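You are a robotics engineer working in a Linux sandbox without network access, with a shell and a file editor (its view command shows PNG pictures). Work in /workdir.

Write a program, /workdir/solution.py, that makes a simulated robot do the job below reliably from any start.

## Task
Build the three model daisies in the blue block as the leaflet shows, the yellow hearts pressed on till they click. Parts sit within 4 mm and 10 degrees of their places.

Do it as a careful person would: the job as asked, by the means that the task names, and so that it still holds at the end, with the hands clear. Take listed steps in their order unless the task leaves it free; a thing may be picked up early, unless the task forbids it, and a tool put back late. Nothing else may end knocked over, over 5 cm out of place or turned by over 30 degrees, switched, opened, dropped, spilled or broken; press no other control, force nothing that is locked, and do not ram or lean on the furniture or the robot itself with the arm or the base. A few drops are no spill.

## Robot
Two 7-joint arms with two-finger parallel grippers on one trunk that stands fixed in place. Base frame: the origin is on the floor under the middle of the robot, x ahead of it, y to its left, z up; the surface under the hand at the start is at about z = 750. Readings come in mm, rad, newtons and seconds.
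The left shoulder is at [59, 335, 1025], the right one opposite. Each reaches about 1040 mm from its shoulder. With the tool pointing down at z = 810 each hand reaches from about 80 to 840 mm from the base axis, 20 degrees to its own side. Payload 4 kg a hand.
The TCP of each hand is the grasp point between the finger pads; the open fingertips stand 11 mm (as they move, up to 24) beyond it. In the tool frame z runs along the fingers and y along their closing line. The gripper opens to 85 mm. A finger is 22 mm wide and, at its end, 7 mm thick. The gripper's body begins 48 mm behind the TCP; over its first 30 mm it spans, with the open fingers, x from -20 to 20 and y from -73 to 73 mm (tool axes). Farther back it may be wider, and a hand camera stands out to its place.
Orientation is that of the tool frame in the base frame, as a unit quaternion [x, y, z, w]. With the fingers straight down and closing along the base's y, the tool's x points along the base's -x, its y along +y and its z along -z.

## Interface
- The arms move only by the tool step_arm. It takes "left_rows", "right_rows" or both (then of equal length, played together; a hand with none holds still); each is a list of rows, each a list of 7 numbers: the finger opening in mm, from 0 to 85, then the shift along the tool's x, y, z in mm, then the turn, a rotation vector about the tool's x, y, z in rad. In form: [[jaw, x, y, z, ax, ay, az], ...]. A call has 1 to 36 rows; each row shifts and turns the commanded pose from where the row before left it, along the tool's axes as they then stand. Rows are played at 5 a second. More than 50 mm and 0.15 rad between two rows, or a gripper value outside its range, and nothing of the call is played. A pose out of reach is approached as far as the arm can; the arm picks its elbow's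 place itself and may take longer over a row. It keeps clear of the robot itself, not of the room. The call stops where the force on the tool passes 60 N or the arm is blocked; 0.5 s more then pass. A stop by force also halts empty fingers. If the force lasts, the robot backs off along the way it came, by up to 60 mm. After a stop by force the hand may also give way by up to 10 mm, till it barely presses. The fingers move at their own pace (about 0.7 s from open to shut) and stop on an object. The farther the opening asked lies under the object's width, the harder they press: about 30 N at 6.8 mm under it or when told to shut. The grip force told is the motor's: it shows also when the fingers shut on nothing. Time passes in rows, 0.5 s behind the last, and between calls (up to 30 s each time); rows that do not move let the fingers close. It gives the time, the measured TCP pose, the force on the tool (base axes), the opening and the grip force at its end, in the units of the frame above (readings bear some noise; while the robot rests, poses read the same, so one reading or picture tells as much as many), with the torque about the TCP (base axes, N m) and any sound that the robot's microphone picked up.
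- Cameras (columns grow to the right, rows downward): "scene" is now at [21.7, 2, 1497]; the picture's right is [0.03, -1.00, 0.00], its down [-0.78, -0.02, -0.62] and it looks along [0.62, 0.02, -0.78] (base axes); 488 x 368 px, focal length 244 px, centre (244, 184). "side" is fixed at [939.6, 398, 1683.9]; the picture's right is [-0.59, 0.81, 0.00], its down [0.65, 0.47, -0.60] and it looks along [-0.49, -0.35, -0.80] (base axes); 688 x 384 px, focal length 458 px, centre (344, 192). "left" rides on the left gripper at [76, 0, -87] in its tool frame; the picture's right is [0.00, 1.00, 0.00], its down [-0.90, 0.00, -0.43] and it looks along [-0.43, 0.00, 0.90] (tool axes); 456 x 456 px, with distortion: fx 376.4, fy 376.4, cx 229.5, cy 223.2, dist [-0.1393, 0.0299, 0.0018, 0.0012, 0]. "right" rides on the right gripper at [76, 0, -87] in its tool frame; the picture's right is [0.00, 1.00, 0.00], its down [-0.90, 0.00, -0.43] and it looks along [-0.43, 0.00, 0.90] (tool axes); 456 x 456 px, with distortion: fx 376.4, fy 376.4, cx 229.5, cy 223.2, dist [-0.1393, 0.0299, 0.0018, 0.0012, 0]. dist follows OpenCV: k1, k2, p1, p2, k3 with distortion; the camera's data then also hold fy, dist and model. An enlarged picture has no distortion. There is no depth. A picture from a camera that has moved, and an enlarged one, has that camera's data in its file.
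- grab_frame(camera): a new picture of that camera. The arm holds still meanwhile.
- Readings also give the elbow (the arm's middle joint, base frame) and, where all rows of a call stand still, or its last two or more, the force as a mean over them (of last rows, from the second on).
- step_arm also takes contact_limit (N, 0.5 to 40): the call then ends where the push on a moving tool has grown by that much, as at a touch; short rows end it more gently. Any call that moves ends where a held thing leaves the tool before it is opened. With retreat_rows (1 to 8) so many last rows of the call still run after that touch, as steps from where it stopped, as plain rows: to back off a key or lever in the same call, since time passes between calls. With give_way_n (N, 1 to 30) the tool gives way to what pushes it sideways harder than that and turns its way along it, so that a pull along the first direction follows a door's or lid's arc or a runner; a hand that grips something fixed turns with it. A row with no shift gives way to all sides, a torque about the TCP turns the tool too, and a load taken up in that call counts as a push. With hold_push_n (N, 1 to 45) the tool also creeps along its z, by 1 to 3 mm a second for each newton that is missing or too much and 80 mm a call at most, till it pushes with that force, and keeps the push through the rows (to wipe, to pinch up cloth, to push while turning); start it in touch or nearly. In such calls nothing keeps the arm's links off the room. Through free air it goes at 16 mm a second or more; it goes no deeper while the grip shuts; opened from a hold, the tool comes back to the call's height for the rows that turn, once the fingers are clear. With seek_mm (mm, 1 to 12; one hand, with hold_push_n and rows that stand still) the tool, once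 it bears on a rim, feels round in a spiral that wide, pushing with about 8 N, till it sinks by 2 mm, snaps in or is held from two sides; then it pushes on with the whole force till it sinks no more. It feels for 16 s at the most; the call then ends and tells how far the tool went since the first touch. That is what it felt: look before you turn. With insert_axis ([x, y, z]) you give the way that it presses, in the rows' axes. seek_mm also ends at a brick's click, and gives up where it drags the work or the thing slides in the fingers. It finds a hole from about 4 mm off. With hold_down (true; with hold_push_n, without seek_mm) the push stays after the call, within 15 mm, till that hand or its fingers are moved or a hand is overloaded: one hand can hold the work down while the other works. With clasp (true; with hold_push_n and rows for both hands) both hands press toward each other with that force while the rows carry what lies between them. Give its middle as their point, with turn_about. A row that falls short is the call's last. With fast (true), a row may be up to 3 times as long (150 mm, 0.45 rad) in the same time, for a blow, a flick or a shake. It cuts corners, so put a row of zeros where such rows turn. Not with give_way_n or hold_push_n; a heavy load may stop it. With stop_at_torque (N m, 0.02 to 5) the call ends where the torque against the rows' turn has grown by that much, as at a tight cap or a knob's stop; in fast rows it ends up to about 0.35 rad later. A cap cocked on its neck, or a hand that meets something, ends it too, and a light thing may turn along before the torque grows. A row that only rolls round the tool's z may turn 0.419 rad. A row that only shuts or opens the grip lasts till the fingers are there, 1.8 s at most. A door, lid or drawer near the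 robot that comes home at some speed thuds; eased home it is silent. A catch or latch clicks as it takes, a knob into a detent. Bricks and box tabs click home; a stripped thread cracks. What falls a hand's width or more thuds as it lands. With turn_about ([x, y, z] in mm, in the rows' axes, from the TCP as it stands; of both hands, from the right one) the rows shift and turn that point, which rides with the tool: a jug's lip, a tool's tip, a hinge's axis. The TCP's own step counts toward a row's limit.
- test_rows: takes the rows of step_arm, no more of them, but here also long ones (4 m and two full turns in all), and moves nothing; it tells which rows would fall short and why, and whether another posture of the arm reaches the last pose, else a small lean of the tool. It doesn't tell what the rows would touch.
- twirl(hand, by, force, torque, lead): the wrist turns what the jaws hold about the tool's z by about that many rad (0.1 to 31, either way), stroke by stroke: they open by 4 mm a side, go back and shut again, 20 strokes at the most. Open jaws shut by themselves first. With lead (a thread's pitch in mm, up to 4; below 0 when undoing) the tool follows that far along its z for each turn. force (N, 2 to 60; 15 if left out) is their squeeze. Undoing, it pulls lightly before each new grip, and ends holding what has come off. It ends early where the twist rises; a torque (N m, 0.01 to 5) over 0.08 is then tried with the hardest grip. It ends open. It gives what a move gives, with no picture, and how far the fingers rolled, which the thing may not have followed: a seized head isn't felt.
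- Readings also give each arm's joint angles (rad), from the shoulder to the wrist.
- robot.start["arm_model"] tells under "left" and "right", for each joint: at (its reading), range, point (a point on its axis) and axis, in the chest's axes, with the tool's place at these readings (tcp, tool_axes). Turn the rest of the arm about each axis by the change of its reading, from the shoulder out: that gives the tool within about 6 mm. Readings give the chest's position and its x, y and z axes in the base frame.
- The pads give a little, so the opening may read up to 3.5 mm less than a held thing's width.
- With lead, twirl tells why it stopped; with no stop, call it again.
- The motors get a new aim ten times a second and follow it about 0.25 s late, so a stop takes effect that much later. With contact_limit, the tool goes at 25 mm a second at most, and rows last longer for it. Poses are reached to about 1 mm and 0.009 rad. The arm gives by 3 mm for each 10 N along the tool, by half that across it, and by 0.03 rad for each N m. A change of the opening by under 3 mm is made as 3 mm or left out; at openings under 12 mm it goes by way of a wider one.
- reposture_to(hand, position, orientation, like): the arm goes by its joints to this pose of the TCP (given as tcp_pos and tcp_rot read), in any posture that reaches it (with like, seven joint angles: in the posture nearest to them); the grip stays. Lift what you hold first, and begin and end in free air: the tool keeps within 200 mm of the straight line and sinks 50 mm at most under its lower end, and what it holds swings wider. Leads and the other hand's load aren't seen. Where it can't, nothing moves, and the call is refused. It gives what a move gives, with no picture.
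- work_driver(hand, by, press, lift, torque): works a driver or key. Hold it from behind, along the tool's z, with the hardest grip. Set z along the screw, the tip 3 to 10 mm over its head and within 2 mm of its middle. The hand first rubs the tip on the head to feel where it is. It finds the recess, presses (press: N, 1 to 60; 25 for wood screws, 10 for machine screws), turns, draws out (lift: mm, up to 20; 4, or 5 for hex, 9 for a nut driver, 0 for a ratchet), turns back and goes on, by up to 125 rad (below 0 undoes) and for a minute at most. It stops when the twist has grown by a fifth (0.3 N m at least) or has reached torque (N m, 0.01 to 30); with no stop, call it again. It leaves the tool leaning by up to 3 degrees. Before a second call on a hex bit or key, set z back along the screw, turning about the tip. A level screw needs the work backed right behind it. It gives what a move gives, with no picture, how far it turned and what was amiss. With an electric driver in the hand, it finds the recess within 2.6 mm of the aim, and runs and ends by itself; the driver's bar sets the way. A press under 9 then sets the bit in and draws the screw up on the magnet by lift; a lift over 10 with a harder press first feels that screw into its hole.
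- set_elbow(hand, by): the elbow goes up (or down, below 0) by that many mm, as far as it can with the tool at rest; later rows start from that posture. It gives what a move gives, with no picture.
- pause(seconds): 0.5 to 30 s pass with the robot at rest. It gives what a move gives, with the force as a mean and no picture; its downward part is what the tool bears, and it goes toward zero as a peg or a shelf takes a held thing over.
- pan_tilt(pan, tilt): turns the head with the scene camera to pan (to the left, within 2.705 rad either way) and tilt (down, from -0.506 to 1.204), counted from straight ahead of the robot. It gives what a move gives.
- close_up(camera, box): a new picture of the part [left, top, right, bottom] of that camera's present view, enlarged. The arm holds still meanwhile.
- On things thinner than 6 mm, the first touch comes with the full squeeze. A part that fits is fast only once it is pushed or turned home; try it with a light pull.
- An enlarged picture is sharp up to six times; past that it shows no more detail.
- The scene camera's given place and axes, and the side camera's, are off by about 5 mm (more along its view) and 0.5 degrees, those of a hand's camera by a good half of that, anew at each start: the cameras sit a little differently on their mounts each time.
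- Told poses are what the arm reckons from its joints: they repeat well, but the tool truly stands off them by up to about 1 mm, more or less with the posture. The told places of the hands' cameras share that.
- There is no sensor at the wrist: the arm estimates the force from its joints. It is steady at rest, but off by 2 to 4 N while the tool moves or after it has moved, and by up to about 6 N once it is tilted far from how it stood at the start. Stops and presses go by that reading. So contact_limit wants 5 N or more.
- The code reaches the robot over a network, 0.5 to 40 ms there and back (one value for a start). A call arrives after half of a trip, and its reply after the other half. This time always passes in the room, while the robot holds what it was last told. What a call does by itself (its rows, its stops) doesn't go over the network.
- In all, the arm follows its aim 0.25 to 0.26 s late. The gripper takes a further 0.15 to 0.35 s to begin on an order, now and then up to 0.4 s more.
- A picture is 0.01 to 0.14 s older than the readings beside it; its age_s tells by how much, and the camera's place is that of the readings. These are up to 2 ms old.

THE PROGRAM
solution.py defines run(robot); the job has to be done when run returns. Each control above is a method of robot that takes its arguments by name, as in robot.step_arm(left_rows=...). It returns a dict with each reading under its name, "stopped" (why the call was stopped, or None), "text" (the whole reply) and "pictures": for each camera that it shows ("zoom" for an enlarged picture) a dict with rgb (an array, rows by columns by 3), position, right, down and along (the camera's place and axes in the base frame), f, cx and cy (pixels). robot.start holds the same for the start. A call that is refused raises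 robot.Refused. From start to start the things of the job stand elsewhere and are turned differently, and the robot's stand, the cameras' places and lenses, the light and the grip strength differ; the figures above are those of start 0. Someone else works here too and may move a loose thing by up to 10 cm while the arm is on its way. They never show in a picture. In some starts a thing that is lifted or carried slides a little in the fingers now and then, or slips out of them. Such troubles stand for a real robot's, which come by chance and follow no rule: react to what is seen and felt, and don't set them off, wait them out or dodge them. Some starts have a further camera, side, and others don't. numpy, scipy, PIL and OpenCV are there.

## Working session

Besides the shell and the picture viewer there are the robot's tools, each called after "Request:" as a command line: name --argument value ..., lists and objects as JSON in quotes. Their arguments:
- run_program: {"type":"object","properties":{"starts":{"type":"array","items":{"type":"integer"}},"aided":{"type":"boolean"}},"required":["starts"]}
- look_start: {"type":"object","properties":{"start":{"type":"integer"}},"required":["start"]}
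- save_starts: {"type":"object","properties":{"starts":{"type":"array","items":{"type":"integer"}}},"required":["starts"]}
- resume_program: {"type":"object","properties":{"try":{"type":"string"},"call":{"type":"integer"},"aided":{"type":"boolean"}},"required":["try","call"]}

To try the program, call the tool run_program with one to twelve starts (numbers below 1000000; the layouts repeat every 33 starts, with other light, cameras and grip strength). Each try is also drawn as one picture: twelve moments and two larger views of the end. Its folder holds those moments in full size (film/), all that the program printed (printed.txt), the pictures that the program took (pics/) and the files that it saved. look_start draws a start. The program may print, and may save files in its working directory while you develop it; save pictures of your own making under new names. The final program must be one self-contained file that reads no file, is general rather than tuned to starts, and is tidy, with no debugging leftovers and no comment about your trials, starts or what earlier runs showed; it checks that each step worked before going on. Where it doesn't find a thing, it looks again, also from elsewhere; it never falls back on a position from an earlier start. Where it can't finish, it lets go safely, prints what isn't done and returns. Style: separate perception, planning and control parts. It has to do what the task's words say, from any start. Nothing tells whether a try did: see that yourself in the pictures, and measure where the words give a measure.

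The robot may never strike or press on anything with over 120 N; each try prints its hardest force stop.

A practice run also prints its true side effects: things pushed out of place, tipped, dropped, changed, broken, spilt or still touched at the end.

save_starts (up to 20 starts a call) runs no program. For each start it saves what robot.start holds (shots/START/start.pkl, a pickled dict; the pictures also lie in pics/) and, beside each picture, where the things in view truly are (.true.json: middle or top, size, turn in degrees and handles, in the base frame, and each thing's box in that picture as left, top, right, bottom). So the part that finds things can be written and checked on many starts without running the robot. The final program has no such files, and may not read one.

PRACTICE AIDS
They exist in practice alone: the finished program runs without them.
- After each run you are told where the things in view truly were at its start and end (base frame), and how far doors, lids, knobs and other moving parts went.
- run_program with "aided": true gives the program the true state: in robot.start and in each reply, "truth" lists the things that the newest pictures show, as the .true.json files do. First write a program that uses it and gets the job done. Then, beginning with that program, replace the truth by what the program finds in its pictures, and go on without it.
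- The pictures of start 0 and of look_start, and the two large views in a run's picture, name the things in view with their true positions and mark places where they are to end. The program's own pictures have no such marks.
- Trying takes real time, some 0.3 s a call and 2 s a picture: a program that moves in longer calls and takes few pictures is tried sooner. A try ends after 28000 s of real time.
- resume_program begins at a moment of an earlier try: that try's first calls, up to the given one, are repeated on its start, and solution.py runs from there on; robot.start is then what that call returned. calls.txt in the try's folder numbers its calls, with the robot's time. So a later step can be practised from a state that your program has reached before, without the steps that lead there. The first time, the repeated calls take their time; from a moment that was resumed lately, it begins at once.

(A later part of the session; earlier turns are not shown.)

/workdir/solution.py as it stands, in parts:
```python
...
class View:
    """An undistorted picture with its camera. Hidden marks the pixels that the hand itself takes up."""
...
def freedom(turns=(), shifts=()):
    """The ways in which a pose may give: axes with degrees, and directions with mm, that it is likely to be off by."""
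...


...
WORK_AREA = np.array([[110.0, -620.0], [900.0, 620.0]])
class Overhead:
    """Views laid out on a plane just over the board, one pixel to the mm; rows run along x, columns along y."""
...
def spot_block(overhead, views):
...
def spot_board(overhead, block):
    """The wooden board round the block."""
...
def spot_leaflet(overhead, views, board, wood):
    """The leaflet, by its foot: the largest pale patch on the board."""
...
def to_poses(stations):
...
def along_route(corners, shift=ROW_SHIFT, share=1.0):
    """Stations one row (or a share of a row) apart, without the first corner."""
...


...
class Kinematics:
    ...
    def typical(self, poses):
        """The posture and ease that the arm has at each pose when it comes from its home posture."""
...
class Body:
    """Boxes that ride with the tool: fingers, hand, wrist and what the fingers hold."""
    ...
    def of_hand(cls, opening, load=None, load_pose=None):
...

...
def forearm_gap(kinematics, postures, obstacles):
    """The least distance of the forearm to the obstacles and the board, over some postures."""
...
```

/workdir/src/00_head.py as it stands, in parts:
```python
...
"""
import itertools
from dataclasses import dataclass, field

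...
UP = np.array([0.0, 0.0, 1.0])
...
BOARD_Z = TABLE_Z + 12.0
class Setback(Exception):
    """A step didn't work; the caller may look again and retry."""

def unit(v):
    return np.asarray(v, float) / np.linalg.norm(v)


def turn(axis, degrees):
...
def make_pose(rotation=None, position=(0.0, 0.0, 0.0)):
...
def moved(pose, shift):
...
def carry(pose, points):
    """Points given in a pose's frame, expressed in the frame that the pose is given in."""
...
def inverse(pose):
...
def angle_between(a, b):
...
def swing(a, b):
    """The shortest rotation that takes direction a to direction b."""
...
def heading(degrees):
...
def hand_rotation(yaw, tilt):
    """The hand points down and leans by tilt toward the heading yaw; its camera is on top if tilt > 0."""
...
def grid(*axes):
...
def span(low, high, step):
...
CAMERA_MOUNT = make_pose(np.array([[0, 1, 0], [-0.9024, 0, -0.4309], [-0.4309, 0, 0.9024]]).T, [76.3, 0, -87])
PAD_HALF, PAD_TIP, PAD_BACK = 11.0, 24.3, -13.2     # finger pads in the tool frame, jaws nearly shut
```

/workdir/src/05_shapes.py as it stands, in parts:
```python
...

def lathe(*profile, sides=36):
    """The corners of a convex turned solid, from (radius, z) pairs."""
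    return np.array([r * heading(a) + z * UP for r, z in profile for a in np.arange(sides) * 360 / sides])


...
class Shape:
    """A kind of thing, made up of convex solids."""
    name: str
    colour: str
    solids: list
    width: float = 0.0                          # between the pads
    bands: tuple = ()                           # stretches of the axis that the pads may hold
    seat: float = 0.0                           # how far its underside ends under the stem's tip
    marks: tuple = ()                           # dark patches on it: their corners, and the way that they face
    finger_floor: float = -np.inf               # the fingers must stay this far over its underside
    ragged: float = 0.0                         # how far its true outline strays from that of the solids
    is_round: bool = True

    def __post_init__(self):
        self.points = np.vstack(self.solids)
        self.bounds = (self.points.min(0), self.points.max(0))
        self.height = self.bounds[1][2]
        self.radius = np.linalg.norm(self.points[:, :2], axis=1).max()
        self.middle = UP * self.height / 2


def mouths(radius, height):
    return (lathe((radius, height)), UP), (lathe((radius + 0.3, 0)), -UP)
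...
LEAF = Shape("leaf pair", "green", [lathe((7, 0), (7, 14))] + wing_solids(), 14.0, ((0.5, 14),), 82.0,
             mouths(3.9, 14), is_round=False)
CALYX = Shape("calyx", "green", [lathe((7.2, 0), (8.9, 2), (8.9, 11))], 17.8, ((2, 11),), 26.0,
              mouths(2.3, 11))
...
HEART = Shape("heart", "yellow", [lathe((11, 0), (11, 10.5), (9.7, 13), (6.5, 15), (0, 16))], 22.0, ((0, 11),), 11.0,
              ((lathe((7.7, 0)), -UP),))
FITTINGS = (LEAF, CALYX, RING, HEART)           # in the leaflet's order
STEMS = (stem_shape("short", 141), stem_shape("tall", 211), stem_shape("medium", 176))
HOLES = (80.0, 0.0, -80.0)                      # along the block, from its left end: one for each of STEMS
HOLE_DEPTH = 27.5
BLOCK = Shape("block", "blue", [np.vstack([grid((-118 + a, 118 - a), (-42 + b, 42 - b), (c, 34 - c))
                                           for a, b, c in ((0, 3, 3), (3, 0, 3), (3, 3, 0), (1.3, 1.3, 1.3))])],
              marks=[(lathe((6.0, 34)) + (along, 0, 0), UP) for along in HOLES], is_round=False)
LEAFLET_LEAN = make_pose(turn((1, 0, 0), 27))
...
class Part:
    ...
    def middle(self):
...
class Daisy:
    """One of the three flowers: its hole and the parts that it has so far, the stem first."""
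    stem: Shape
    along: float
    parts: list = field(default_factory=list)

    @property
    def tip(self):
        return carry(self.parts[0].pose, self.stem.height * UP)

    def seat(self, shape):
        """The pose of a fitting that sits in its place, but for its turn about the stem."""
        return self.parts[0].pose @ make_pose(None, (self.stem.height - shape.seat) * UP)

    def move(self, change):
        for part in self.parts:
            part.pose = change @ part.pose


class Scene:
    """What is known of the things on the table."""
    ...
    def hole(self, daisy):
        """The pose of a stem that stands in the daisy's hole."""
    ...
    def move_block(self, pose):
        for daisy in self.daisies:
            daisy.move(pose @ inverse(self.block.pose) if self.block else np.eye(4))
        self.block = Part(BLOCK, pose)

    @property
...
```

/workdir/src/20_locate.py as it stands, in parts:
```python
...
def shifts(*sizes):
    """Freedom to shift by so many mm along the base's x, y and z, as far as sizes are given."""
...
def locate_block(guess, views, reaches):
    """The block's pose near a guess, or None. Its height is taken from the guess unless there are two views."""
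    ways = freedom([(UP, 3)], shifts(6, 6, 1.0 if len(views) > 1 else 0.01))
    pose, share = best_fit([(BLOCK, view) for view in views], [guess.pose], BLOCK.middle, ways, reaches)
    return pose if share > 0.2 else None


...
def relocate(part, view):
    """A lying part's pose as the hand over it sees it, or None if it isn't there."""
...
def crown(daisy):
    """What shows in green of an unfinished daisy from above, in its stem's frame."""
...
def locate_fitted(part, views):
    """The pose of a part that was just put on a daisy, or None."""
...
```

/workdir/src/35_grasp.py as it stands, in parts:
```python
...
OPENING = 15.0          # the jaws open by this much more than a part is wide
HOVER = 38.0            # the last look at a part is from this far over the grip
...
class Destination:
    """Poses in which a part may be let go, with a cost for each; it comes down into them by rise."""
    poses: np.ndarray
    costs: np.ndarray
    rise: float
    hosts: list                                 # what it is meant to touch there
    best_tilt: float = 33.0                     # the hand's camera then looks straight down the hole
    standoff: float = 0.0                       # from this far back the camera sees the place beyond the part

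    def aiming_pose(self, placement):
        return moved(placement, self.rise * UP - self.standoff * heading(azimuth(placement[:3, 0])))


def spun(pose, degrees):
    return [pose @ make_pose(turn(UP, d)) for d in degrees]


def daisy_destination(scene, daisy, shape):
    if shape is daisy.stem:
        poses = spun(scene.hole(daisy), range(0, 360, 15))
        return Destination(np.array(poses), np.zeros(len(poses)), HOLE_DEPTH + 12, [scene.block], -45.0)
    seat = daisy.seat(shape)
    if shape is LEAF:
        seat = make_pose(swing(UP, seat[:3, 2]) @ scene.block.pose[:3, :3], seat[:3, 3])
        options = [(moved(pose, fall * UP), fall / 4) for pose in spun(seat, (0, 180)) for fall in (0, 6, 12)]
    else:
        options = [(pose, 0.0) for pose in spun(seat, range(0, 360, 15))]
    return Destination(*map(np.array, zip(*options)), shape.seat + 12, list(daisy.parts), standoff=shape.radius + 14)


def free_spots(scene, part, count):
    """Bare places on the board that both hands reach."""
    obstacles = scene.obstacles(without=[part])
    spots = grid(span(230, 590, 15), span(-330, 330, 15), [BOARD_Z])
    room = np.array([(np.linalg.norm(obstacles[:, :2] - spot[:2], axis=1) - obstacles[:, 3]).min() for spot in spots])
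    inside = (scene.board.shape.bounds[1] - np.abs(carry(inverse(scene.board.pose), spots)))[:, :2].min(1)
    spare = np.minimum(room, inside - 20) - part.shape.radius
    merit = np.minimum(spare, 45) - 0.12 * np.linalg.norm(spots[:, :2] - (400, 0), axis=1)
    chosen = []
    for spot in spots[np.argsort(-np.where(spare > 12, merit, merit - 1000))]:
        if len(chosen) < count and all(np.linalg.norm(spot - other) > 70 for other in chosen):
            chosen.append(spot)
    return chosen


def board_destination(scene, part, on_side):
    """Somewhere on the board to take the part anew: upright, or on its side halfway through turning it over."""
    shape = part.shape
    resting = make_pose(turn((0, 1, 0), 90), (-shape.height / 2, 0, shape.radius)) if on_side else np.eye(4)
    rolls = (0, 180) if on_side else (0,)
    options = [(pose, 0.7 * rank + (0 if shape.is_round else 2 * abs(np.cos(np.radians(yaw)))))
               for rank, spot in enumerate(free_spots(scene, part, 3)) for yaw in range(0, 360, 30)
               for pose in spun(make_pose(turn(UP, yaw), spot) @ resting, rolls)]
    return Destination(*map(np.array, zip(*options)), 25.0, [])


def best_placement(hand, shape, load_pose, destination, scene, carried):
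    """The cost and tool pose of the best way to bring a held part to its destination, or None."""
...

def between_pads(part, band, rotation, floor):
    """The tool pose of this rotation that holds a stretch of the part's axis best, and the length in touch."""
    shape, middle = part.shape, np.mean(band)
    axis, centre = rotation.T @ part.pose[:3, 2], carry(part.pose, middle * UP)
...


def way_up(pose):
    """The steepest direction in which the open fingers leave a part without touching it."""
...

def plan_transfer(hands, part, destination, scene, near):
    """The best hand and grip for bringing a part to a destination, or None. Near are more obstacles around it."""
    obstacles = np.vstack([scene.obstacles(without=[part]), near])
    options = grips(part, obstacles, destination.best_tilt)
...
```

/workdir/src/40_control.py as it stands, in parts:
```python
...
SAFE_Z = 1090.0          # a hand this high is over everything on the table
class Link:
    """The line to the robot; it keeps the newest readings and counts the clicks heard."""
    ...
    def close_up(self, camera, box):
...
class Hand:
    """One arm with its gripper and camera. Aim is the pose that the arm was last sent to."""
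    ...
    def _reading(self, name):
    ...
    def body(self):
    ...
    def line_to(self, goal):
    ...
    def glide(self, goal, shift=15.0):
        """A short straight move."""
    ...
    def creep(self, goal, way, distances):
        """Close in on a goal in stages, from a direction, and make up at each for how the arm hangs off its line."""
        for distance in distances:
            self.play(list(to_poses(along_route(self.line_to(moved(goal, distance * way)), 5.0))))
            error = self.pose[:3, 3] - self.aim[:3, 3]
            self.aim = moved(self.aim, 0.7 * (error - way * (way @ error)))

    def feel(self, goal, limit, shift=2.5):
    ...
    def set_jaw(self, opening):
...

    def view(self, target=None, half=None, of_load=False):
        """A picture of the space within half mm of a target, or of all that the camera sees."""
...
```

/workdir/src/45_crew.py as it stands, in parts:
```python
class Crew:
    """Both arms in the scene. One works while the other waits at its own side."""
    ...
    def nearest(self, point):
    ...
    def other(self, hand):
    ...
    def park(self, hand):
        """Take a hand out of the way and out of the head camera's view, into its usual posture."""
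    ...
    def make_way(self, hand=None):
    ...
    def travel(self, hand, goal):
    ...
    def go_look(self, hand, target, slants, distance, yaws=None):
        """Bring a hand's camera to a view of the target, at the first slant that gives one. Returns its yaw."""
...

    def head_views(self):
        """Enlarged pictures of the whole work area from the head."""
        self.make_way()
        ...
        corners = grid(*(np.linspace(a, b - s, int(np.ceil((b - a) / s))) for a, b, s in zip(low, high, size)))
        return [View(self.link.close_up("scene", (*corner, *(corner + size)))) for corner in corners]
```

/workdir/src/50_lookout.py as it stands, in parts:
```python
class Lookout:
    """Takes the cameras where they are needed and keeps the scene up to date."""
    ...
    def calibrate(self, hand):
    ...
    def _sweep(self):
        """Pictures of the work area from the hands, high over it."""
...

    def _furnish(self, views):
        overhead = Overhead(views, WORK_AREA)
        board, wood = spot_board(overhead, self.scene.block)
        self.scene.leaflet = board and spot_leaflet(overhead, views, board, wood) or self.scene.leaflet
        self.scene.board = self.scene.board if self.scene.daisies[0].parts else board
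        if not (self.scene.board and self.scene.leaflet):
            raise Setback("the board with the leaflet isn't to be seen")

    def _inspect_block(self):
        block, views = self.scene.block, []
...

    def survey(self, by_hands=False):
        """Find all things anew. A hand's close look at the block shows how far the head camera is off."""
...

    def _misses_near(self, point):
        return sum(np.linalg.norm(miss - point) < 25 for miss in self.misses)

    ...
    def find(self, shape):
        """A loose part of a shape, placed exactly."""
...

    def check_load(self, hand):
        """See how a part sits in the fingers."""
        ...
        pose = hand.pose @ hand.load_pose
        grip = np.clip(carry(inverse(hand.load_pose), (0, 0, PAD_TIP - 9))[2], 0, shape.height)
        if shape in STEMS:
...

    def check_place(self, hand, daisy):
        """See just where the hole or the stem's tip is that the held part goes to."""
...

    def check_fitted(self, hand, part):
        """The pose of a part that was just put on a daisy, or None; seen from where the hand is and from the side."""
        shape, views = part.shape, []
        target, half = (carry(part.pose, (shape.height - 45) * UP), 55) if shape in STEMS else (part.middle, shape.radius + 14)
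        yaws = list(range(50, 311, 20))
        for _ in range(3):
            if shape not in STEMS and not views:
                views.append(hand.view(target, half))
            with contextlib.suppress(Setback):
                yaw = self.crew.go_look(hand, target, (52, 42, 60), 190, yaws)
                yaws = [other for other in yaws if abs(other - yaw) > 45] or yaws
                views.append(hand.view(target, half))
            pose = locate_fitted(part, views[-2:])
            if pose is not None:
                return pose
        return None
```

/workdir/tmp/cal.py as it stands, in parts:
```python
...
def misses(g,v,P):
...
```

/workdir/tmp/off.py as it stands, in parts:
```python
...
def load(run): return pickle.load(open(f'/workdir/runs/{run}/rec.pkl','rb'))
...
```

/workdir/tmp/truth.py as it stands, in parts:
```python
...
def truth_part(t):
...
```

```bash
cd /workdir && cat > src/60_job.py <<'EOF'
# ======================================================================================================
# The job
# ======================================================================================================

ATTEMPTS = 9
AWKWARD = 7.0           # a transfer that costs more is made easier by laying the part down elsewhere first
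TOUCH = 8.0             # newtons
FEELERS = [np.zeros(3)] + [radius * heading(yaw) for radius in (0.9, 1.8) for yaw in np.array([0, 180, 120, 300, 240, 60]) + 33 * radius]


class Builder:
    """Takes parts and puts them on the daisies."""

    def __init__(self, robot):
        self.link, self.scene = Link(robot), Scene()
        self.crew = Crew(self.link, self.scene)
        self.lookout = Lookout(self.crew)
        self.is_upset = False

    def prepare(self):
        for hand in self.crew.hands:
            hand.glide(moved(hand.aim, max(0.0, SAFE_Z - hand.aim[2, 3]) * UP), 30)
        for hand in self.crew.hands:
            self.crew.park(hand)
            self.lookout.calibrate(hand)
        for attempt in range(4):
            with contextlib.suppress(Setback):
                return self.lookout.survey(by_hands=attempt % 2 == 1, anew=True)
        raise Lost("the block on its board isn't to be found")

    def pick(self, part, transfer):
        hand, shape = transfer.hand, part.shape
        lift = 45.0 if part in self.scene.loose else shape.entry + 14
        self.lookout.misses.append(part.middle)
        self.crew.make_way(hand)
        hand.set_jaw(shape.width + OPENING)
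        grip = part.pose @ inverse(transfer.load_pose)
        way = way_up(grip)
        self.crew.travel(hand, moved(grip, max(HOVER, lift - 7) * way))
        self.lookout.check_part(hand, part, carry(grip, PAD_MIDDLE))
        grip = part.pose @ inverse(transfer.load_pose)
        try:
            if not hand.creep(grip, way, (24, 14)):
                hand.feel(grip, TOUCH, 3.0)
            short = (inverse(hand.pose) @ grip)[:3, 3]
            if np.linalg.norm(short) > 3.5:
                raise Setback(f"something is in the way to the {shape.name}")
            hand.take(shape, moved(transfer.load_pose, short * (1, 0, 1)))
            self.scene.remove(part)
            self.lookout.misses.pop()
        finally:
            hand.glide(moved(hand.aim, lift * way))
        self.lookout.check_load(hand)

    def _placement(self, hand, destination):
        best = best_placement(hand, hand.load, hand.load_pose, destination, self.scene)
        if best is None:
            raise Setback(f"the {hand.side} hand can't bring the {hand.load.name} there")
        return best[1]

    def set_down(self, hand, destination):
        placement = self._placement(hand, destination)
        self.crew.travel(hand, destination.aiming_pose(placement))
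        self.lookout.check_load(hand)
        part = Part(hand.load, placement @ hand.load_pose)
        sink = min(part.lowest, Body.of_hand(hand.width).lowest(placement) - 1) - BOARD_Z
        hand.feel(moved(placement, -sink * UP), TOUCH)
        hand.let_go()
        self.scene.loose.append(Part(part.shape, moved(part.pose, (BOARD_Z - part.lowest) * UP)))
        hand.glide(moved(hand.aim, 45 * UP))

    def line_up(self, hand, daisy):
        """Bring the held part over its place till the camera agrees. Returns the tool pose in which it is seated."""
        host = daisy.parts[0] if daisy.parts else self.scene.block
        for _ in range(3):
            destination = daisy_destination(self.scene, daisy, hand.load)
            placement = self._placement(hand, destination)
            self.crew.travel(hand, destination.aiming_pose(placement))
            place = inverse(host.pose) @ placement @ hand.load_pose
            self.lookout.check_load(hand)
            self.lookout.check_place(hand, daisy)
            seated = host.pose @ place @ inverse(hand.load_pose)
            if angle_between(seated[:3, 2], placement[:3, 2]) < 5 and np.linalg.norm((seated - placement)[:3, 3]) < 10:
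                return seated
        raise Setback(f"the {hand.load.name} doesn't keep still in the fingers")

    def slide_home(self, hand, seated, axis):
        """Lower the held part by feel, and feel round where it catches. Returns how far over its seat it ends."""
        shape = hand.load
        narrows = shape.entry - CALYX.seat * (shape is LEAF)

        def height():
            return (hand.pose[:3, 3] - seated[:3, 3]) @ axis

        hand.glide(moved(seated, (shape.entry + 12) * axis))
        if hand.creep(seated, axis, narrows + np.array([9, 6, 3.5])):
            return height()
        for offset in FEELERS:
            if offset.any():
                hand.glide(moved(seated, offset + (height() + 3) * axis), 2.0)
            hand.feel(moved(seated, offset - 3 * axis), TOUCH + 4 * (shape in STEMS), 2.0)
            if not shape.leeway < height() < shape.entry - 5:
                break
        return height()

    def fit(self, hand, daisy):
        """Put the held part in its place, let go and draw back."""
        shape = hand.load
        for offset in FEELERS[:5]:
            seated = moved(self.line_up(hand, daisy), offset)
            part = Part(shape, seated @ hand.load_pose)
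            axis, clicks = part.pose[:3, 2], self.link.clicks
            try:
                if self.slide_home(hand, seated, axis) < shape.leeway:
                    hand.let_go()
                    daisy.parts.append(part)
                    daisy.has_clicked = shape is HEART and self.link.clicks > clicks
                    return
            finally:
                if shape in STEMS and hand.load is None:
                    hand.glide(moved(hand.aim, -45 * hand.aim[:3, 2]))
                else:
                    hand.glide(moved(seated, (shape.entry + 12) * axis))
        raise Setback(f"the {shape.name} doesn't go on")

    def deliver(self, part, daisy, may_relay):
        """Bring a part to its daisy, or, where it lies badly for that, to a better place on the board."""
        hands, scene = self.crew.hands, self.scene
        transfer = plan_transfer(hands, part, daisy_destination(scene, daisy, part.shape), scene)
        if transfer is None or may_relay and transfer.cost > AWKWARD:
            spots = board_destination(scene, part.shape, part)
            relay = plan_transfer(hands, part, spots, scene)
            if relay:
                self.pick(part, relay)
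                return self.set_down(relay.hand, spots)
        if transfer is None:
            self.lookout.misses.append(part.middle)
            raise Setback(f"there is no way to take the {part.shape.name}")
        self.pick(part, transfer)
        return self.fit(transfer.hand, daisy)

    def press(self, daisy):
        """Push a heart down with the shut fingertips, harder and harder till it clicks."""
        hand, pose = plan_press(self.crew.hands, daisy, self.scene)
        self.crew.make_way(hand)
        hand.set_jaw(0)
        self.crew.travel(hand, moved(pose, 25 * UP))
        clicks = self.link.clicks
        try:
            hand.creep(pose, UP, (15, 9))
            for force in (14, 26, 40, 40):
                hand.feel(moved(pose, -(4 + force / 2.5) * UP), force, 1.5)
                daisy.has_clicked = self.link.clicks > clicks
                if daisy.has_clicked:
                    break
        finally:
            hand.glide(moved(pose, 25 * UP))

    def confirm(self, daisy, may_redo):
        """Whether a daisy's newest part sits right. If it doesn't, it is put on anew or sought on the table."""
        part = daisy.parts[-1]
        pose = self.lookout.check_fitted(self.crew.working or self.crew.nearest(part.middle), part)
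        if pose is None:
            spare = sum(not other.has(part.shape) for other in self.scene.daisies if part.shape in other.shapes)
            self.lookout.survey()
            if sum(other.shape is part.shape for other in self.scene.loose) > spare:
                self.scene.remove(part)
                return False
            return True
        too_high = (pose - part.pose)[2, 3] > part.shape.leeway + 0.5
        askew = part.shape is LEAF and abs(pose[:3, 0] @ self.scene.block.pose[:3, 1]) > np.sin(np.radians(6))
        if (too_high or askew) and may_redo:
            part.pose = pose
            self.deliver(part, daisy, may_relay=False)
            return False
        part.pose = moved(pose, (part.pose - pose)[2, 3] * UP)
        return True

    def recover(self):
        """After a setback: lay down what a hand still holds and look at everything anew."""
        for hand in self.crew.hands:
            if hand.is_holding:
                self.set_down(hand, board_destination(self.scene, hand.load, held=hand.pose @ hand.load_pose))
            hand.load = None
        self.lookout.survey()
        self.is_upset = False

    def add(self, daisy, shape):
        """Give a daisy its next part. Returns whether that worked."""
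        for attempt in range(ATTEMPTS):
            try:
                if self.is_upset:
                    self.recover()
                if not daisy.has(shape):
                    self.deliver(self.lookout.find(shape), daisy, may_relay=attempt < 2)
                if daisy.has(shape) and self.confirm(daisy, may_redo=attempt < ATTEMPTS - 3):
                    if shape is HEART and not daisy.has_clicked:
                        self.press(daisy)
                    if shape is not HEART or daisy.has_clicked:
                        return True
            except Lost as loss:
                print(loss)
                return False
            except Setback as setback:
                print(f"Trying again: {setback}")
                self.is_upset = True
        return False

    def finish(self):
        if any(hand.load for hand in self.crew.hands):
            with contextlib.suppress(Setback):
                self.recover()
        with contextlib.suppress(Setback):
            self.crew.make_way()


def run(robot):
    builder = Builder(robot)
    daisies = sorted(builder.scene.daisies, key=lambda daisy: daisy.stem.height)
    undone = {}
    try:
        builder.prepare()
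    except Setback as setback:
        print(f"Nothing is built: {setback}")
        return
    for step in range(1 + len(FITTINGS)):
        for daisy in daisies:
            if daisy not in undone and not builder.add(daisy, daisy.shapes[step]):
                undone[daisy] = daisy.shapes[step]
    builder.finish()
    for daisy, shape in undone.items():
        print(f"Not done: the daisy with the {daisy.stem.name}, from the {shape.name} on.")
    if not undone:
        print("All three daisies are built.")
EOF
python3 - <<'EOF'
p='src/00_head.py'; s=open(p).read()
s=s.replace("import itertools\n","import contextlib\nimport itertools\n")
s=s.replace('''def unit(v):''','''class Lost(Setback):
    """A thing can't be found, however one looks."""


def unit(v):''')
s=s.replace('''jaws nearly shut
''','''jaws nearly shut
PAD_MIDDLE = np.array([0.0, 0.0, PAD_TIP - 9])      # about where a held part touches them
''')
open(p,'w').write(s)

p='src/05_shapes.py'; s=open(p).read()
s=s.replace('''    is_round: bool = True

''','''    is_round: bool = True
    leeway: float = 3.5                         # it counts as down on its seat within this height

''')
s=s.replace('''        self.middle = UP * self.height / 2

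''','''        self.middle = UP * self.height / 2
        self.entry = self.seat or HOLE_DEPTH    # how far it slides from where it first meets its place

''')
s=s.replace("HOLE_DEPTH = 27.5\n","")
s=s.replace('''def lathe(''','''HOLE_DEPTH = 27.5


def lathe(''',1)
s=s.replace("((lathe((7.7, 0)), -UP),))","((lathe((7.7, 0)), -UP),), finger_floor=1.5, leeway=6.0)")
s=s.replace('''    parts: list = field(default_factory=list)

''','''    parts: list = field(default_factory=list)
    has_clicked: bool = False

    @property
    def shapes(self):
        return (self.stem,) + FITTINGS

    def has(self, shape):
        return any(part.shape is shape for part in self.parts)

''')
s=s.replace('''        for daisy in self.daisies:
            daisy.move(pose @ inverse(self.block.pose) if self.block else np.eye(4))
        self.block = Part(BLOCK, pose)
''','''        self.block = self.block or Part(BLOCK, pose)
        for daisy in self.daisies:
            daisy.move(pose @ inverse(self.block.pose))
        self.block.pose = pose

    def remove(self, part):
        for parts in [self.loose] + [daisy.parts for daisy in self.daisies]:
            if part in parts:
                parts.remove(part)
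''')
open(p,'w').write(s)

p='src/20_locate.py'; s=open(p).read()
s=s.replace('''    """The block's pose near a guess, or None. Its height is taken from the guess unless there are two views."""
    ways = freedom([(UP, 3)], shifts(6, 6, 1.0 if len(views) > 1 else 0.01))
''','''    """The block's pose near a guess, or None."""
    ways = freedom([(UP, 3)], shifts(6, 6))
''')
s=s.replace("(0, 0, PAD_TIP - 9)","PAD_MIDDLE")
open(p,'w').write(s)

p='src/35_grasp.py'; s=open(p).read()
a=s.index("def daisy_destination"); b=s.index("def between_pads")
s=s[:a]+'''def daisy_destination(scene, daisy, shape):
    spins, rise = range(0, 360, 15), shape.entry + 12
    if shape is daisy.stem:
        return Destination(spun(scene.hole(daisy), spins), rise, [scene.block], best_tilt=-45.0)
    seat = daisy.seat(shape)
    if shape is LEAF:
        seat, spins = make_pose(swing(UP, seat[:3, 2]) @ scene.block.pose[:3, :3], seat[:3, 3]), (0, 180)
    hosts = [part for part in daisy.parts if part.shape is not shape]
    return Destination(spun(seat, spins), rise, hosts, standoff=shape.radius + 14)


def free_spots(scene, reach, without):
    """Three bare places on the board for a part that reaches so far from its middle."""
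    obstacles = scene.obstacles(without=[without])
    spots = grid(span(230, 590, 15), span(-330, 330, 15), [BOARD_Z])
    room = np.array([(np.linalg.norm(obstacles[:, :2] - spot[:2], axis=1) - obstacles[:, 3]).min() for spot in spots])
    inside = (scene.board.shape.bounds[1] - np.abs(carry(inverse(scene.board.pose), spots)))[:, :2].min(1)
    spare = np.minimum(room, inside - 10) - reach
    merit = np.minimum(spare, 45) - 0.1 * np.linalg.norm(spots[:, :2] - (420, 0), axis=1)
    chosen = []
    for spot in spots[np.argsort(-np.where(spare > 12, merit, spare - 1000))]:
        if len(chosen) < 3 and all(np.linalg.norm(spot - other) > 70 for other in chosen):
            chosen.append(spot)
    return chosen


def board_destination(scene, shape, part=None, held=None):
    """Somewhere on the board to take a part anew: upright, else on its side, else just as it is held."""
    spins = range(0, 360, 30 if shape.is_round else 180)
    on_side = [turn((0, 1, 0), 90) @ turn(UP, spin) for spin in spins]
    ways = [(rotation, 0.0) for rotation in on_side] if shape in STEMS else [(np.eye(3), 0.0)]
    if shape in (CALYX, HEART):
        ways += [(rotation, 8.0) for rotation in on_side]
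    if held is not None:
        ways.append((held[:3, :3], 20.0))
    poses, costs = [], []
    spots = free_spots(scene, max(shape.radius, shape.height / 4), part)
    for (rank, spot), yaw, (rotation, cost) in itertools.product(enumerate(spots), range(0, 360, 30), ways):
        rotation = turn(UP, yaw) @ rotation
        lowest = ((shape.points - shape.middle) @ rotation[2]).min()
        poses.append(make_pose(rotation, spot - lowest * UP - rotation @ shape.middle))
        lengthwise = rotation[:, 2] if shape in STEMS else rotation[:, 0] * (shape is LEAF)
        costs.append(cost + 0.7 * rank + 2 * abs(lengthwise[0]))
    return Destination(np.array(poses), 25.0, [], np.array(costs))


def best_placement(hand, shape, load_pose, destination, scene, carried=None):
    """The cost and tool pose of the best way to bring a held part to its destination, or None."""
    holding = Body.of_hand(shape.width, shape, load_pose)
    empty = [Body.of_hand(shape.width + extra) for extra in (0, OPENING)]
    poses = destination.poses @ inverse(load_pose)
    falls = np.array([max(0.0, BOARD_Z + 1.5 - empty[0].lowest(pose)) for pose in poses])
    poses[:, 2, 3] += falls
    usable = (falls < 9) & (poses[:, 2, 2] < -0.4) & (np.abs(poses[:, 2, 1]) < 0.3)
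    if not usable.any():
        return None
    poses, costs = poses[usable], (destination.costs + falls / 3)[usable]
    postures, ease = hand.kinematics.typical(np.array([*poses, *map(destination.aiming_pose, poses)]))
    ease = ease.reshape(2, -1).min(0)
    costs = costs + 3 * (1 - ease) + 0.15 * np.abs(postures[:len(poses), 6])
    others = scene.obstacles(without=destination.hosts + [carried])
    hosts = np.vstack([host.balls for host in destination.hosts] + [np.zeros((0, 4))])
    best = None
    for index in np.argsort(costs):
        if ease[index] < 0.12 or (best and best[0] < costs[index]):
            continue
        way = [moved(poses[index], height * UP) for height in span(0, destination.rise, 22)]
        way.append(destination.aiming_pose(poses[index]))
        gap = min(body.gap(pose, others) for pose in way for body in (holding, empty[1]))
        if (gap > 3 and min(body.gap(pose, hosts) for pose in way for body in empty) > 1.5
                and forearm_gap(hand.kinematics, postures[index][None], others) > 15):
            cost = costs[index] + max(0.0, 20 - gap) / 8
            best = (cost, poses[index]) if best is None or cost < best[0] else best
    return best


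def plan_press(hands, daisy, scene):
    """The hand for pressing a daisy's heart, and its pose with the fingertips on the heart's top."""
    heart = daisy.parts[-1]
    destination = Destination(spun(daisy.seat(HEART), range(0, 360, 15)), 25.0, daisy.parts[:-1])
    destination.poses[:, :2, 3] = heart.pose[:2, 3]
    options = []
    for hand, tilt in itertools.product(hands, (0, 12, -12, 24, -24, 36)):
        rotation = hand_rotation(0, tilt)
        tool = make_pose(rotation, HEART.height * UP - rotation @ (-9 * np.sign(tilt), 0, PAD_TIP))
        best = best_placement(hand, HEART, inverse(tool), destination, scene, heart)
        if best:
            options.append((best[0] + abs(tilt) / 10, hand, best[1]))
    if not options:
        raise Setback("no hand gets at the heart")
    return min(options, key=lambda option: option[0])[1:]


'''+s[b:]
s=s.replace('''    """Poses in which a part may be let go, with a cost for each; it comes down into them by rise."""
    poses: np.ndarray
    costs: np.ndarray
    rise: float
    hosts: list                                 # what it is meant to touch there
''','''    """Poses in which a part may be let go; it comes down into them by rise."""
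    poses: np.ndarray
    rise: float
    hosts: list                                 # what it is meant to touch there
    costs: np.ndarray = 0.0
''')
s=s.replace("return [pose @ make_pose(turn(UP, d)) for d in degrees]","return np.array([pose @ make_pose(turn(UP, d)) for d in degrees])")
s=s.replace('''def plan_transfer(hands, part, destination, scene, near):
    """The best hand and grip for bringing a part to a destination, or None. Near are more obstacles around it."""
    obstacles = np.vstack([scene.obstacles(without=[part]), near])''','''def plan_transfer(hands, part, destination, scene):
    """The best hand and grip for bringing a part to a destination, or None."""
    obstacles = scene.obstacles(without=[part])''')
open(p,'w').write(s)

p='src/40_control.py'; s=open(p).read()
s=s.replace('''        """Close in on a goal in stages, from a direction, and make up at each for how the arm hangs off its line."""
        for distance in distances:
            self.play(list(to_poses(along_route(self.line_to(moved(goal, distance * way)), 5.0))))
            error = self.pose[:3, 3] - self.aim[:3, 3]
            self.aim = moved(self.aim, 0.7 * (error - way * (way @ error)))
''','''        """Close in on a goal in stages, making up at each for how the arm hangs off its line. Returns whether it touched."""
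        for distance in distances:
            if self.feel(moved(goal, distance * way), 12, 4.0):
                return True
            error = self.pose[:3, 3] - self.aim[:3, 3]
            self.aim = moved(self.aim, 0.7 * (error - way * (way @ error)))
        return False
''')
s=s.replace('''    def view(self, target''','''    def take(self, shape, load_pose):
        self.load, self.load_pose = shape, load_pose
        self.set_jaw(max(0.0, shape.width - 7))
        if not self.is_holding:
            self.let_go()
            raise Setback(f"the fingers missed the {shape.name}")

    def let_go(self):
        opening, self.load = self.load.width + OPENING, None
        self.set_jaw(opening)

    def view(self, target''')
open(p,'w').write(s)

p='src/45_crew.py'; s=open(p).read()
s=s.replace('''    def head_views(self):
        """Enlarged pictures of the whole work area from the head."""''','''    def head_views(self, error):
        """Enlarged pictures of the whole work area from the head, whose camera is off its told place by error."""''')
s=s.replace('''        return [View(self.link.close_up("scene", (*corner, *(corner + size)))) for corner in corners]''','''        camera = moved(whole.camera, error)
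        return [View(self.link.close_up("scene", (*corner, *(corner + size))), camera) for corner in corners]''')
open(p,'w').write(s)

p='src/50_lookout.py'; s=open(p).read()
a=s.index("    def _furnish"); b=s.index("    def _inspect_block")
s=s[:a]+'''    def _furnish(self, views):
        overhead = Overhead(views, WORK_AREA)
        board, wood = spot_board(overhead, self.scene.block)
        leaflet = board and spot_leaflet(overhead, views, board, wood)
        if leaflet is None:
            raise Setback("the board with the leaflet isn't to be seen")
        self.scene.board, self.scene.leaflet = board, leaflet

'''+s[b:]
a=s.index("    def survey"); b=s.index("    def _misses_near")
s=s[:a]+'''    def survey(self, by_hands=False, anew=False):
        """Find the loose parts, and the block if it has moved; anew, the board and the leaflet too.

        A hand's close look at the block shows how far the head camera is off.
        """
        scene = self.scene
        views = self._sweep() if by_hands else self.crew.head_views(self.head_error)
        seen = spot_block(Overhead(views, WORK_AREA), views)
        if anew and seen is None:
            raise Setback("the block isn't to be seen")
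        if anew or seen and np.linalg.norm(seen.middle - scene.block.middle) > 7:
            scene.move_block(seen.pose)
            if anew:
                self._furnish(views)
            self._inspect_block()
        if anew and not by_hands:
            error = scene.block.middle - seen.middle
            self.head_error = self.head_error + error
            for view in views:
                view.camera = moved(view.camera, error)
            self._furnish(views)
        masked = [carry(thing.pose, solid) for thing in scene.standing for solid in thing.shape.solids]
        scene.loose = spot_parts(views, WORK_AREA, masked)

'''+s[b:]
s=s.replace('''    def check_load(self, hand):''','''    def check_part(self, hand, part, spot):
        """A last look at the spot where a part is to be gripped."""
        pose = relocate(part, hand.view(spot, 50 if part.shape in STEMS else part.shape.radius + 14))
        if pose is None:
            raise Setback(f"the {part.shape.name} isn't where it was")
        part.pose = pose

    def check_load(self, hand):''')
s=s.replace("(0, 0, PAD_TIP - 9)","PAD_MIDDLE")
a=s.index("    def check_fitted")
s=s[:a]+'''    def check_fitted(self, hand, part):
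        """The pose of a part that was just put on a daisy, or None, after looks from up to four places."""
        shape = part.shape
        target, half = (carry(part.pose, (shape.height - 45) * UP), 55) if shape in STEMS else (part.middle, shape.radius + 14)
        views = [hand.view(target, half)] if hand is self.crew.working and shape not in STEMS else []
        yaws = range(10, 360, 20) if shape in STEMS else range(50, 311, 20)
        for _ in range(4 - len(views)):
            with contextlib.suppress(Setback):
                yaw = self.crew.go_look(hand, target, (50, 40, 60), 190, yaws)
                yaws = [other for other in yaws if angle_between(heading(other), heading(yaw)) > 55] or yaws
                views.append(hand.view(target, half))
            pose = locate_fitted(part, views[-2:]) if len(views) > 1 else None
            if pose is not None:
                return pose
        return None


'''
open(p,'w').write(s)
EOF
cat > tmp/trace.py <<'EOF'

# ---------------- dev tracing (not part of the final program)
import pickle, traceback, time, functools, sys
exec(open('/workdir/tmp/truth.py').read())
np.set_printoptions(precision=1,suppress=True,linewidth=200)
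REC=[]; LOG=[]; OUT=open('trace.txt','w'); CTX=[]; STATE={}
def note(*a):
    print('%6.1f'%STATE.get('clock',0),'  '*len(CTX)+' '.join(str(x) for x in a),file=OUT,flush=True)
_print=print
def print(*a,**k):
    if 'file' not in k: note('PRINT',*a)
    _print(*a,**k)
_call=Link.call
def call(self,name,**a):
    r=_call(self,name,**a); STATE['clock']=r.get('clock',STATE.get('clock',0)); STATE['n']=STATE.get('n',0)+1
    if r.get('truth'): STATE['truth']=r['truth']['things'] if isinstance(r['truth'],dict) else r['truth']
    extra=[l for l in r['text'].split('\n') if l.startswith('heard') or 'leant' in l]
    if r.get('stopped') and 'as much as' not in r['stopped']: extra.append(r['stopped'])
    if extra: note('TEXT',extra)
    return r
Link.call=call
_play=Hand.play
def play(self,poses,**o):
    try: r=_play(self,poses,**o); return r
    finally: LOG.append(dict(n=STATE['n'],clock=STATE['clock'],side=self.side,ctx=tuple(CTX),aim=self.aim,pose=self.pose,joints=self.joints,force=self._reading('force'),o=o,rows=len(poses)))
Hand.play=play
_feel=Hand.feel
def feel(self,goal,limit,shift=2.5):
    r=_feel(self,goal,limit,shift)
    if CTX and CTX[-1] in ('slide_home','press') or r: note('feel','TOUCH' if r else 'free','off',self.pose[:3,3]-goal[:3,3],'F',self._reading('force'))
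    return r
Hand.feel=feel
def keep(v,hand=None,**k):
    REC.append(dict(tag=CTX[-1] if CTX else '',ctx=tuple(CTX),clock=STATE['clock'],side=hand and hand.side,rgb=cv2.imencode('.png',v.rgb)[1],f=v.f,centre=v.centre,camera=v.camera,hidden=cv2.imencode('.png',v.hidden)[1],tool=hand and hand.pose,width=hand and hand.width,truth=STATE.get('truth'),**k)); v.rec=len(REC)-1; return v
_view=Hand.view
Hand.view=lambda self,*a,**k: keep(_view(self,*a,**k),self)
_hv=Crew.head_views
Crew.head_views=lambda self,e: [keep(v,head=True) for v in _hv(self,e)]
def brief(x):
    if isinstance(x,Part): return f'{x.shape.name}@{x.middle}'
    if isinstance(x,(Shape,)): return x.name
    if isinstance(x,Daisy): return x.stem.name.split()[0]
    if isinstance(x,Hand): return x.side
    if isinstance(x,Transfer): u=x.load_pose[:3,2]; return f'{x.hand.side} cost {x.cost:.1f} tilt {np.degrees(np.arctan2(u[0],-u[2])):.0f}'
    if isinstance(x,(bool,float,np.floating,np.bool_)): return f'{x:.2f}' if isinstance(x,float) else str(x)
    return ''
def wrap(cls,*names):
    for name in names:
        def w(self,*a,_f=getattr(cls,name),_n=name,**k):
            if not _n.startswith(('check','line','slide')): note(_n,*map(brief,a),f'#{STATE.get("n",0)}' if _n=='add' else '')
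            CTX.append(_n)
            try:
                r=_f(self,*a,**k)
                if _n in('slide_home','confirm'): note('->',brief(r))
                return r
            finally: CTX.pop()
        setattr(cls,name,w)
wrap(Builder,'add','pick','set_down','line_up','slide_home','fit','press','confirm','recover')
wrap(Lookout,'calibrate','survey','_inspect','check_part','check_load','check_place','check_fitted')
_bf=best_fit
def best_fit(*a,**k):
    r=_bf(*a,**k); STATE.setdefault('shares',[]).append(r[1]); return r
def verr(shape,pose):
    if not STATE.get('truth') or pose is None: return ''
    c=carry(pose,shape.height/2*UP); T=[t for t in STATE['truth'] if (truth_part(t) or Part(None,None)).shape is shape]
    if not T: return ''
    t=min(T,key=lambda t:np.linalg.norm(t['centre']-c)); return f"| err {c-t['centre']} ttilt {t['tilt']}"
FITS=[]
def logged(name,describe):
    f=globals()[name]
    def w(*a):
        STATE['shares']=[]; r=f(*a); shape,before,after,views=describe(r,*a)
        FITS.append(dict(name=name,clock=STATE['clock'],shape=shape.name,solids=shape.solids if shape.name=='tip' else None,before=before,after=after,views=[v.rec for v in views],shares=STATE['shares']))
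        ref=shape.middle if name!='locate_stem' else shape.points[:,2].max()*UP
        note(name,'s',' '.join('%.2f'%s for s in STATE['shares']),'NONE' if after is None else f'd {carry(after,ref)-carry(before,ref)} turn {np.degrees(Rotation.from_matrix(after[:3,:3]@before[:3,:3].T).magnitude()):.1f} tilt {angle_between(after[:3,2],UP):.1f}',verr(shape,after),f'[{len(FITS)-1}]')
        return r
    globals()[name]=w
logged('locate_part',lambda r,g,vs:(g.shape,g.pose,r and r.pose,vs))
logged('locate_block',lambda r,g,vs,re:(BLOCK,g.pose,r,vs))
logged('relocate',lambda r,p,v:(p.shape,p.pose,r,[v]))
logged('locate_load',lambda r,sh,tool,lp,v:(sh,tool@lp,tool@r[0],[v]))
logged('locate_stem',lambda r,d,v:(crown(d),d.parts[0].pose,r,[v]))
logged('locate_fitted',lambda r,p,vs:(p.shape,p.pose,r,vs))
_sp=spot_parts
def spot_parts(*a):
    r=_sp(*a); note('spotted',' '.join(f'{p.shape.name[:3]}({p.middle[0]:.0f},{p.middle[1]:.0f})' for p in r)); return r
_cm=camera_mount
def camera_mount(v):
    r=_cm(v); note('mount',r[0][:3,3]-CAMERA_MOUNT[:3,3],'%.2f'%r[1]); return r
_take=Hand.take
def take(self,*a):
    _take(self,*a); note('width',self.width)
Hand.take=take
_run=run
def run(robot):
    try: _run(robot)
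    except Exception: traceback.print_exc(); note(traceback.format_exc())
    pickle.dump(LOG,open('log.pkl','wb')); pickle.dump(REC,open('rec.pkl','wb')); pickle.dump(FITS,open('fits.pkl','wb'))
EOF
./build.sh tmp/trace.py && python3 -m pyflakes solution.py 2>/dev/null | head; python3 -c "
exec(open('/workdir/solution.py').read().split('# ---------------- dev tracing')[0]); print('ok')"
```

```text
ok
```

```bash
cd /workdir && ls && wc -l src/*.py tmp/trace.py
```

```text
build.sh
pics
runs
shots
solution.py
src
start0
tmp
  103 src/00_head.py
  199 src/05_shapes.py
  166 src/10_view.py
  155 src/15_survey.py
  144 src/20_locate.py
  237 src/30_plan.py
  217 src/35_grasp.py
  169 src/40_control.py
   78 src/45_crew.py
  172 src/50_lookout.py
  234 src/60_job.py
   98 tmp/trace.py
 1972 total
```

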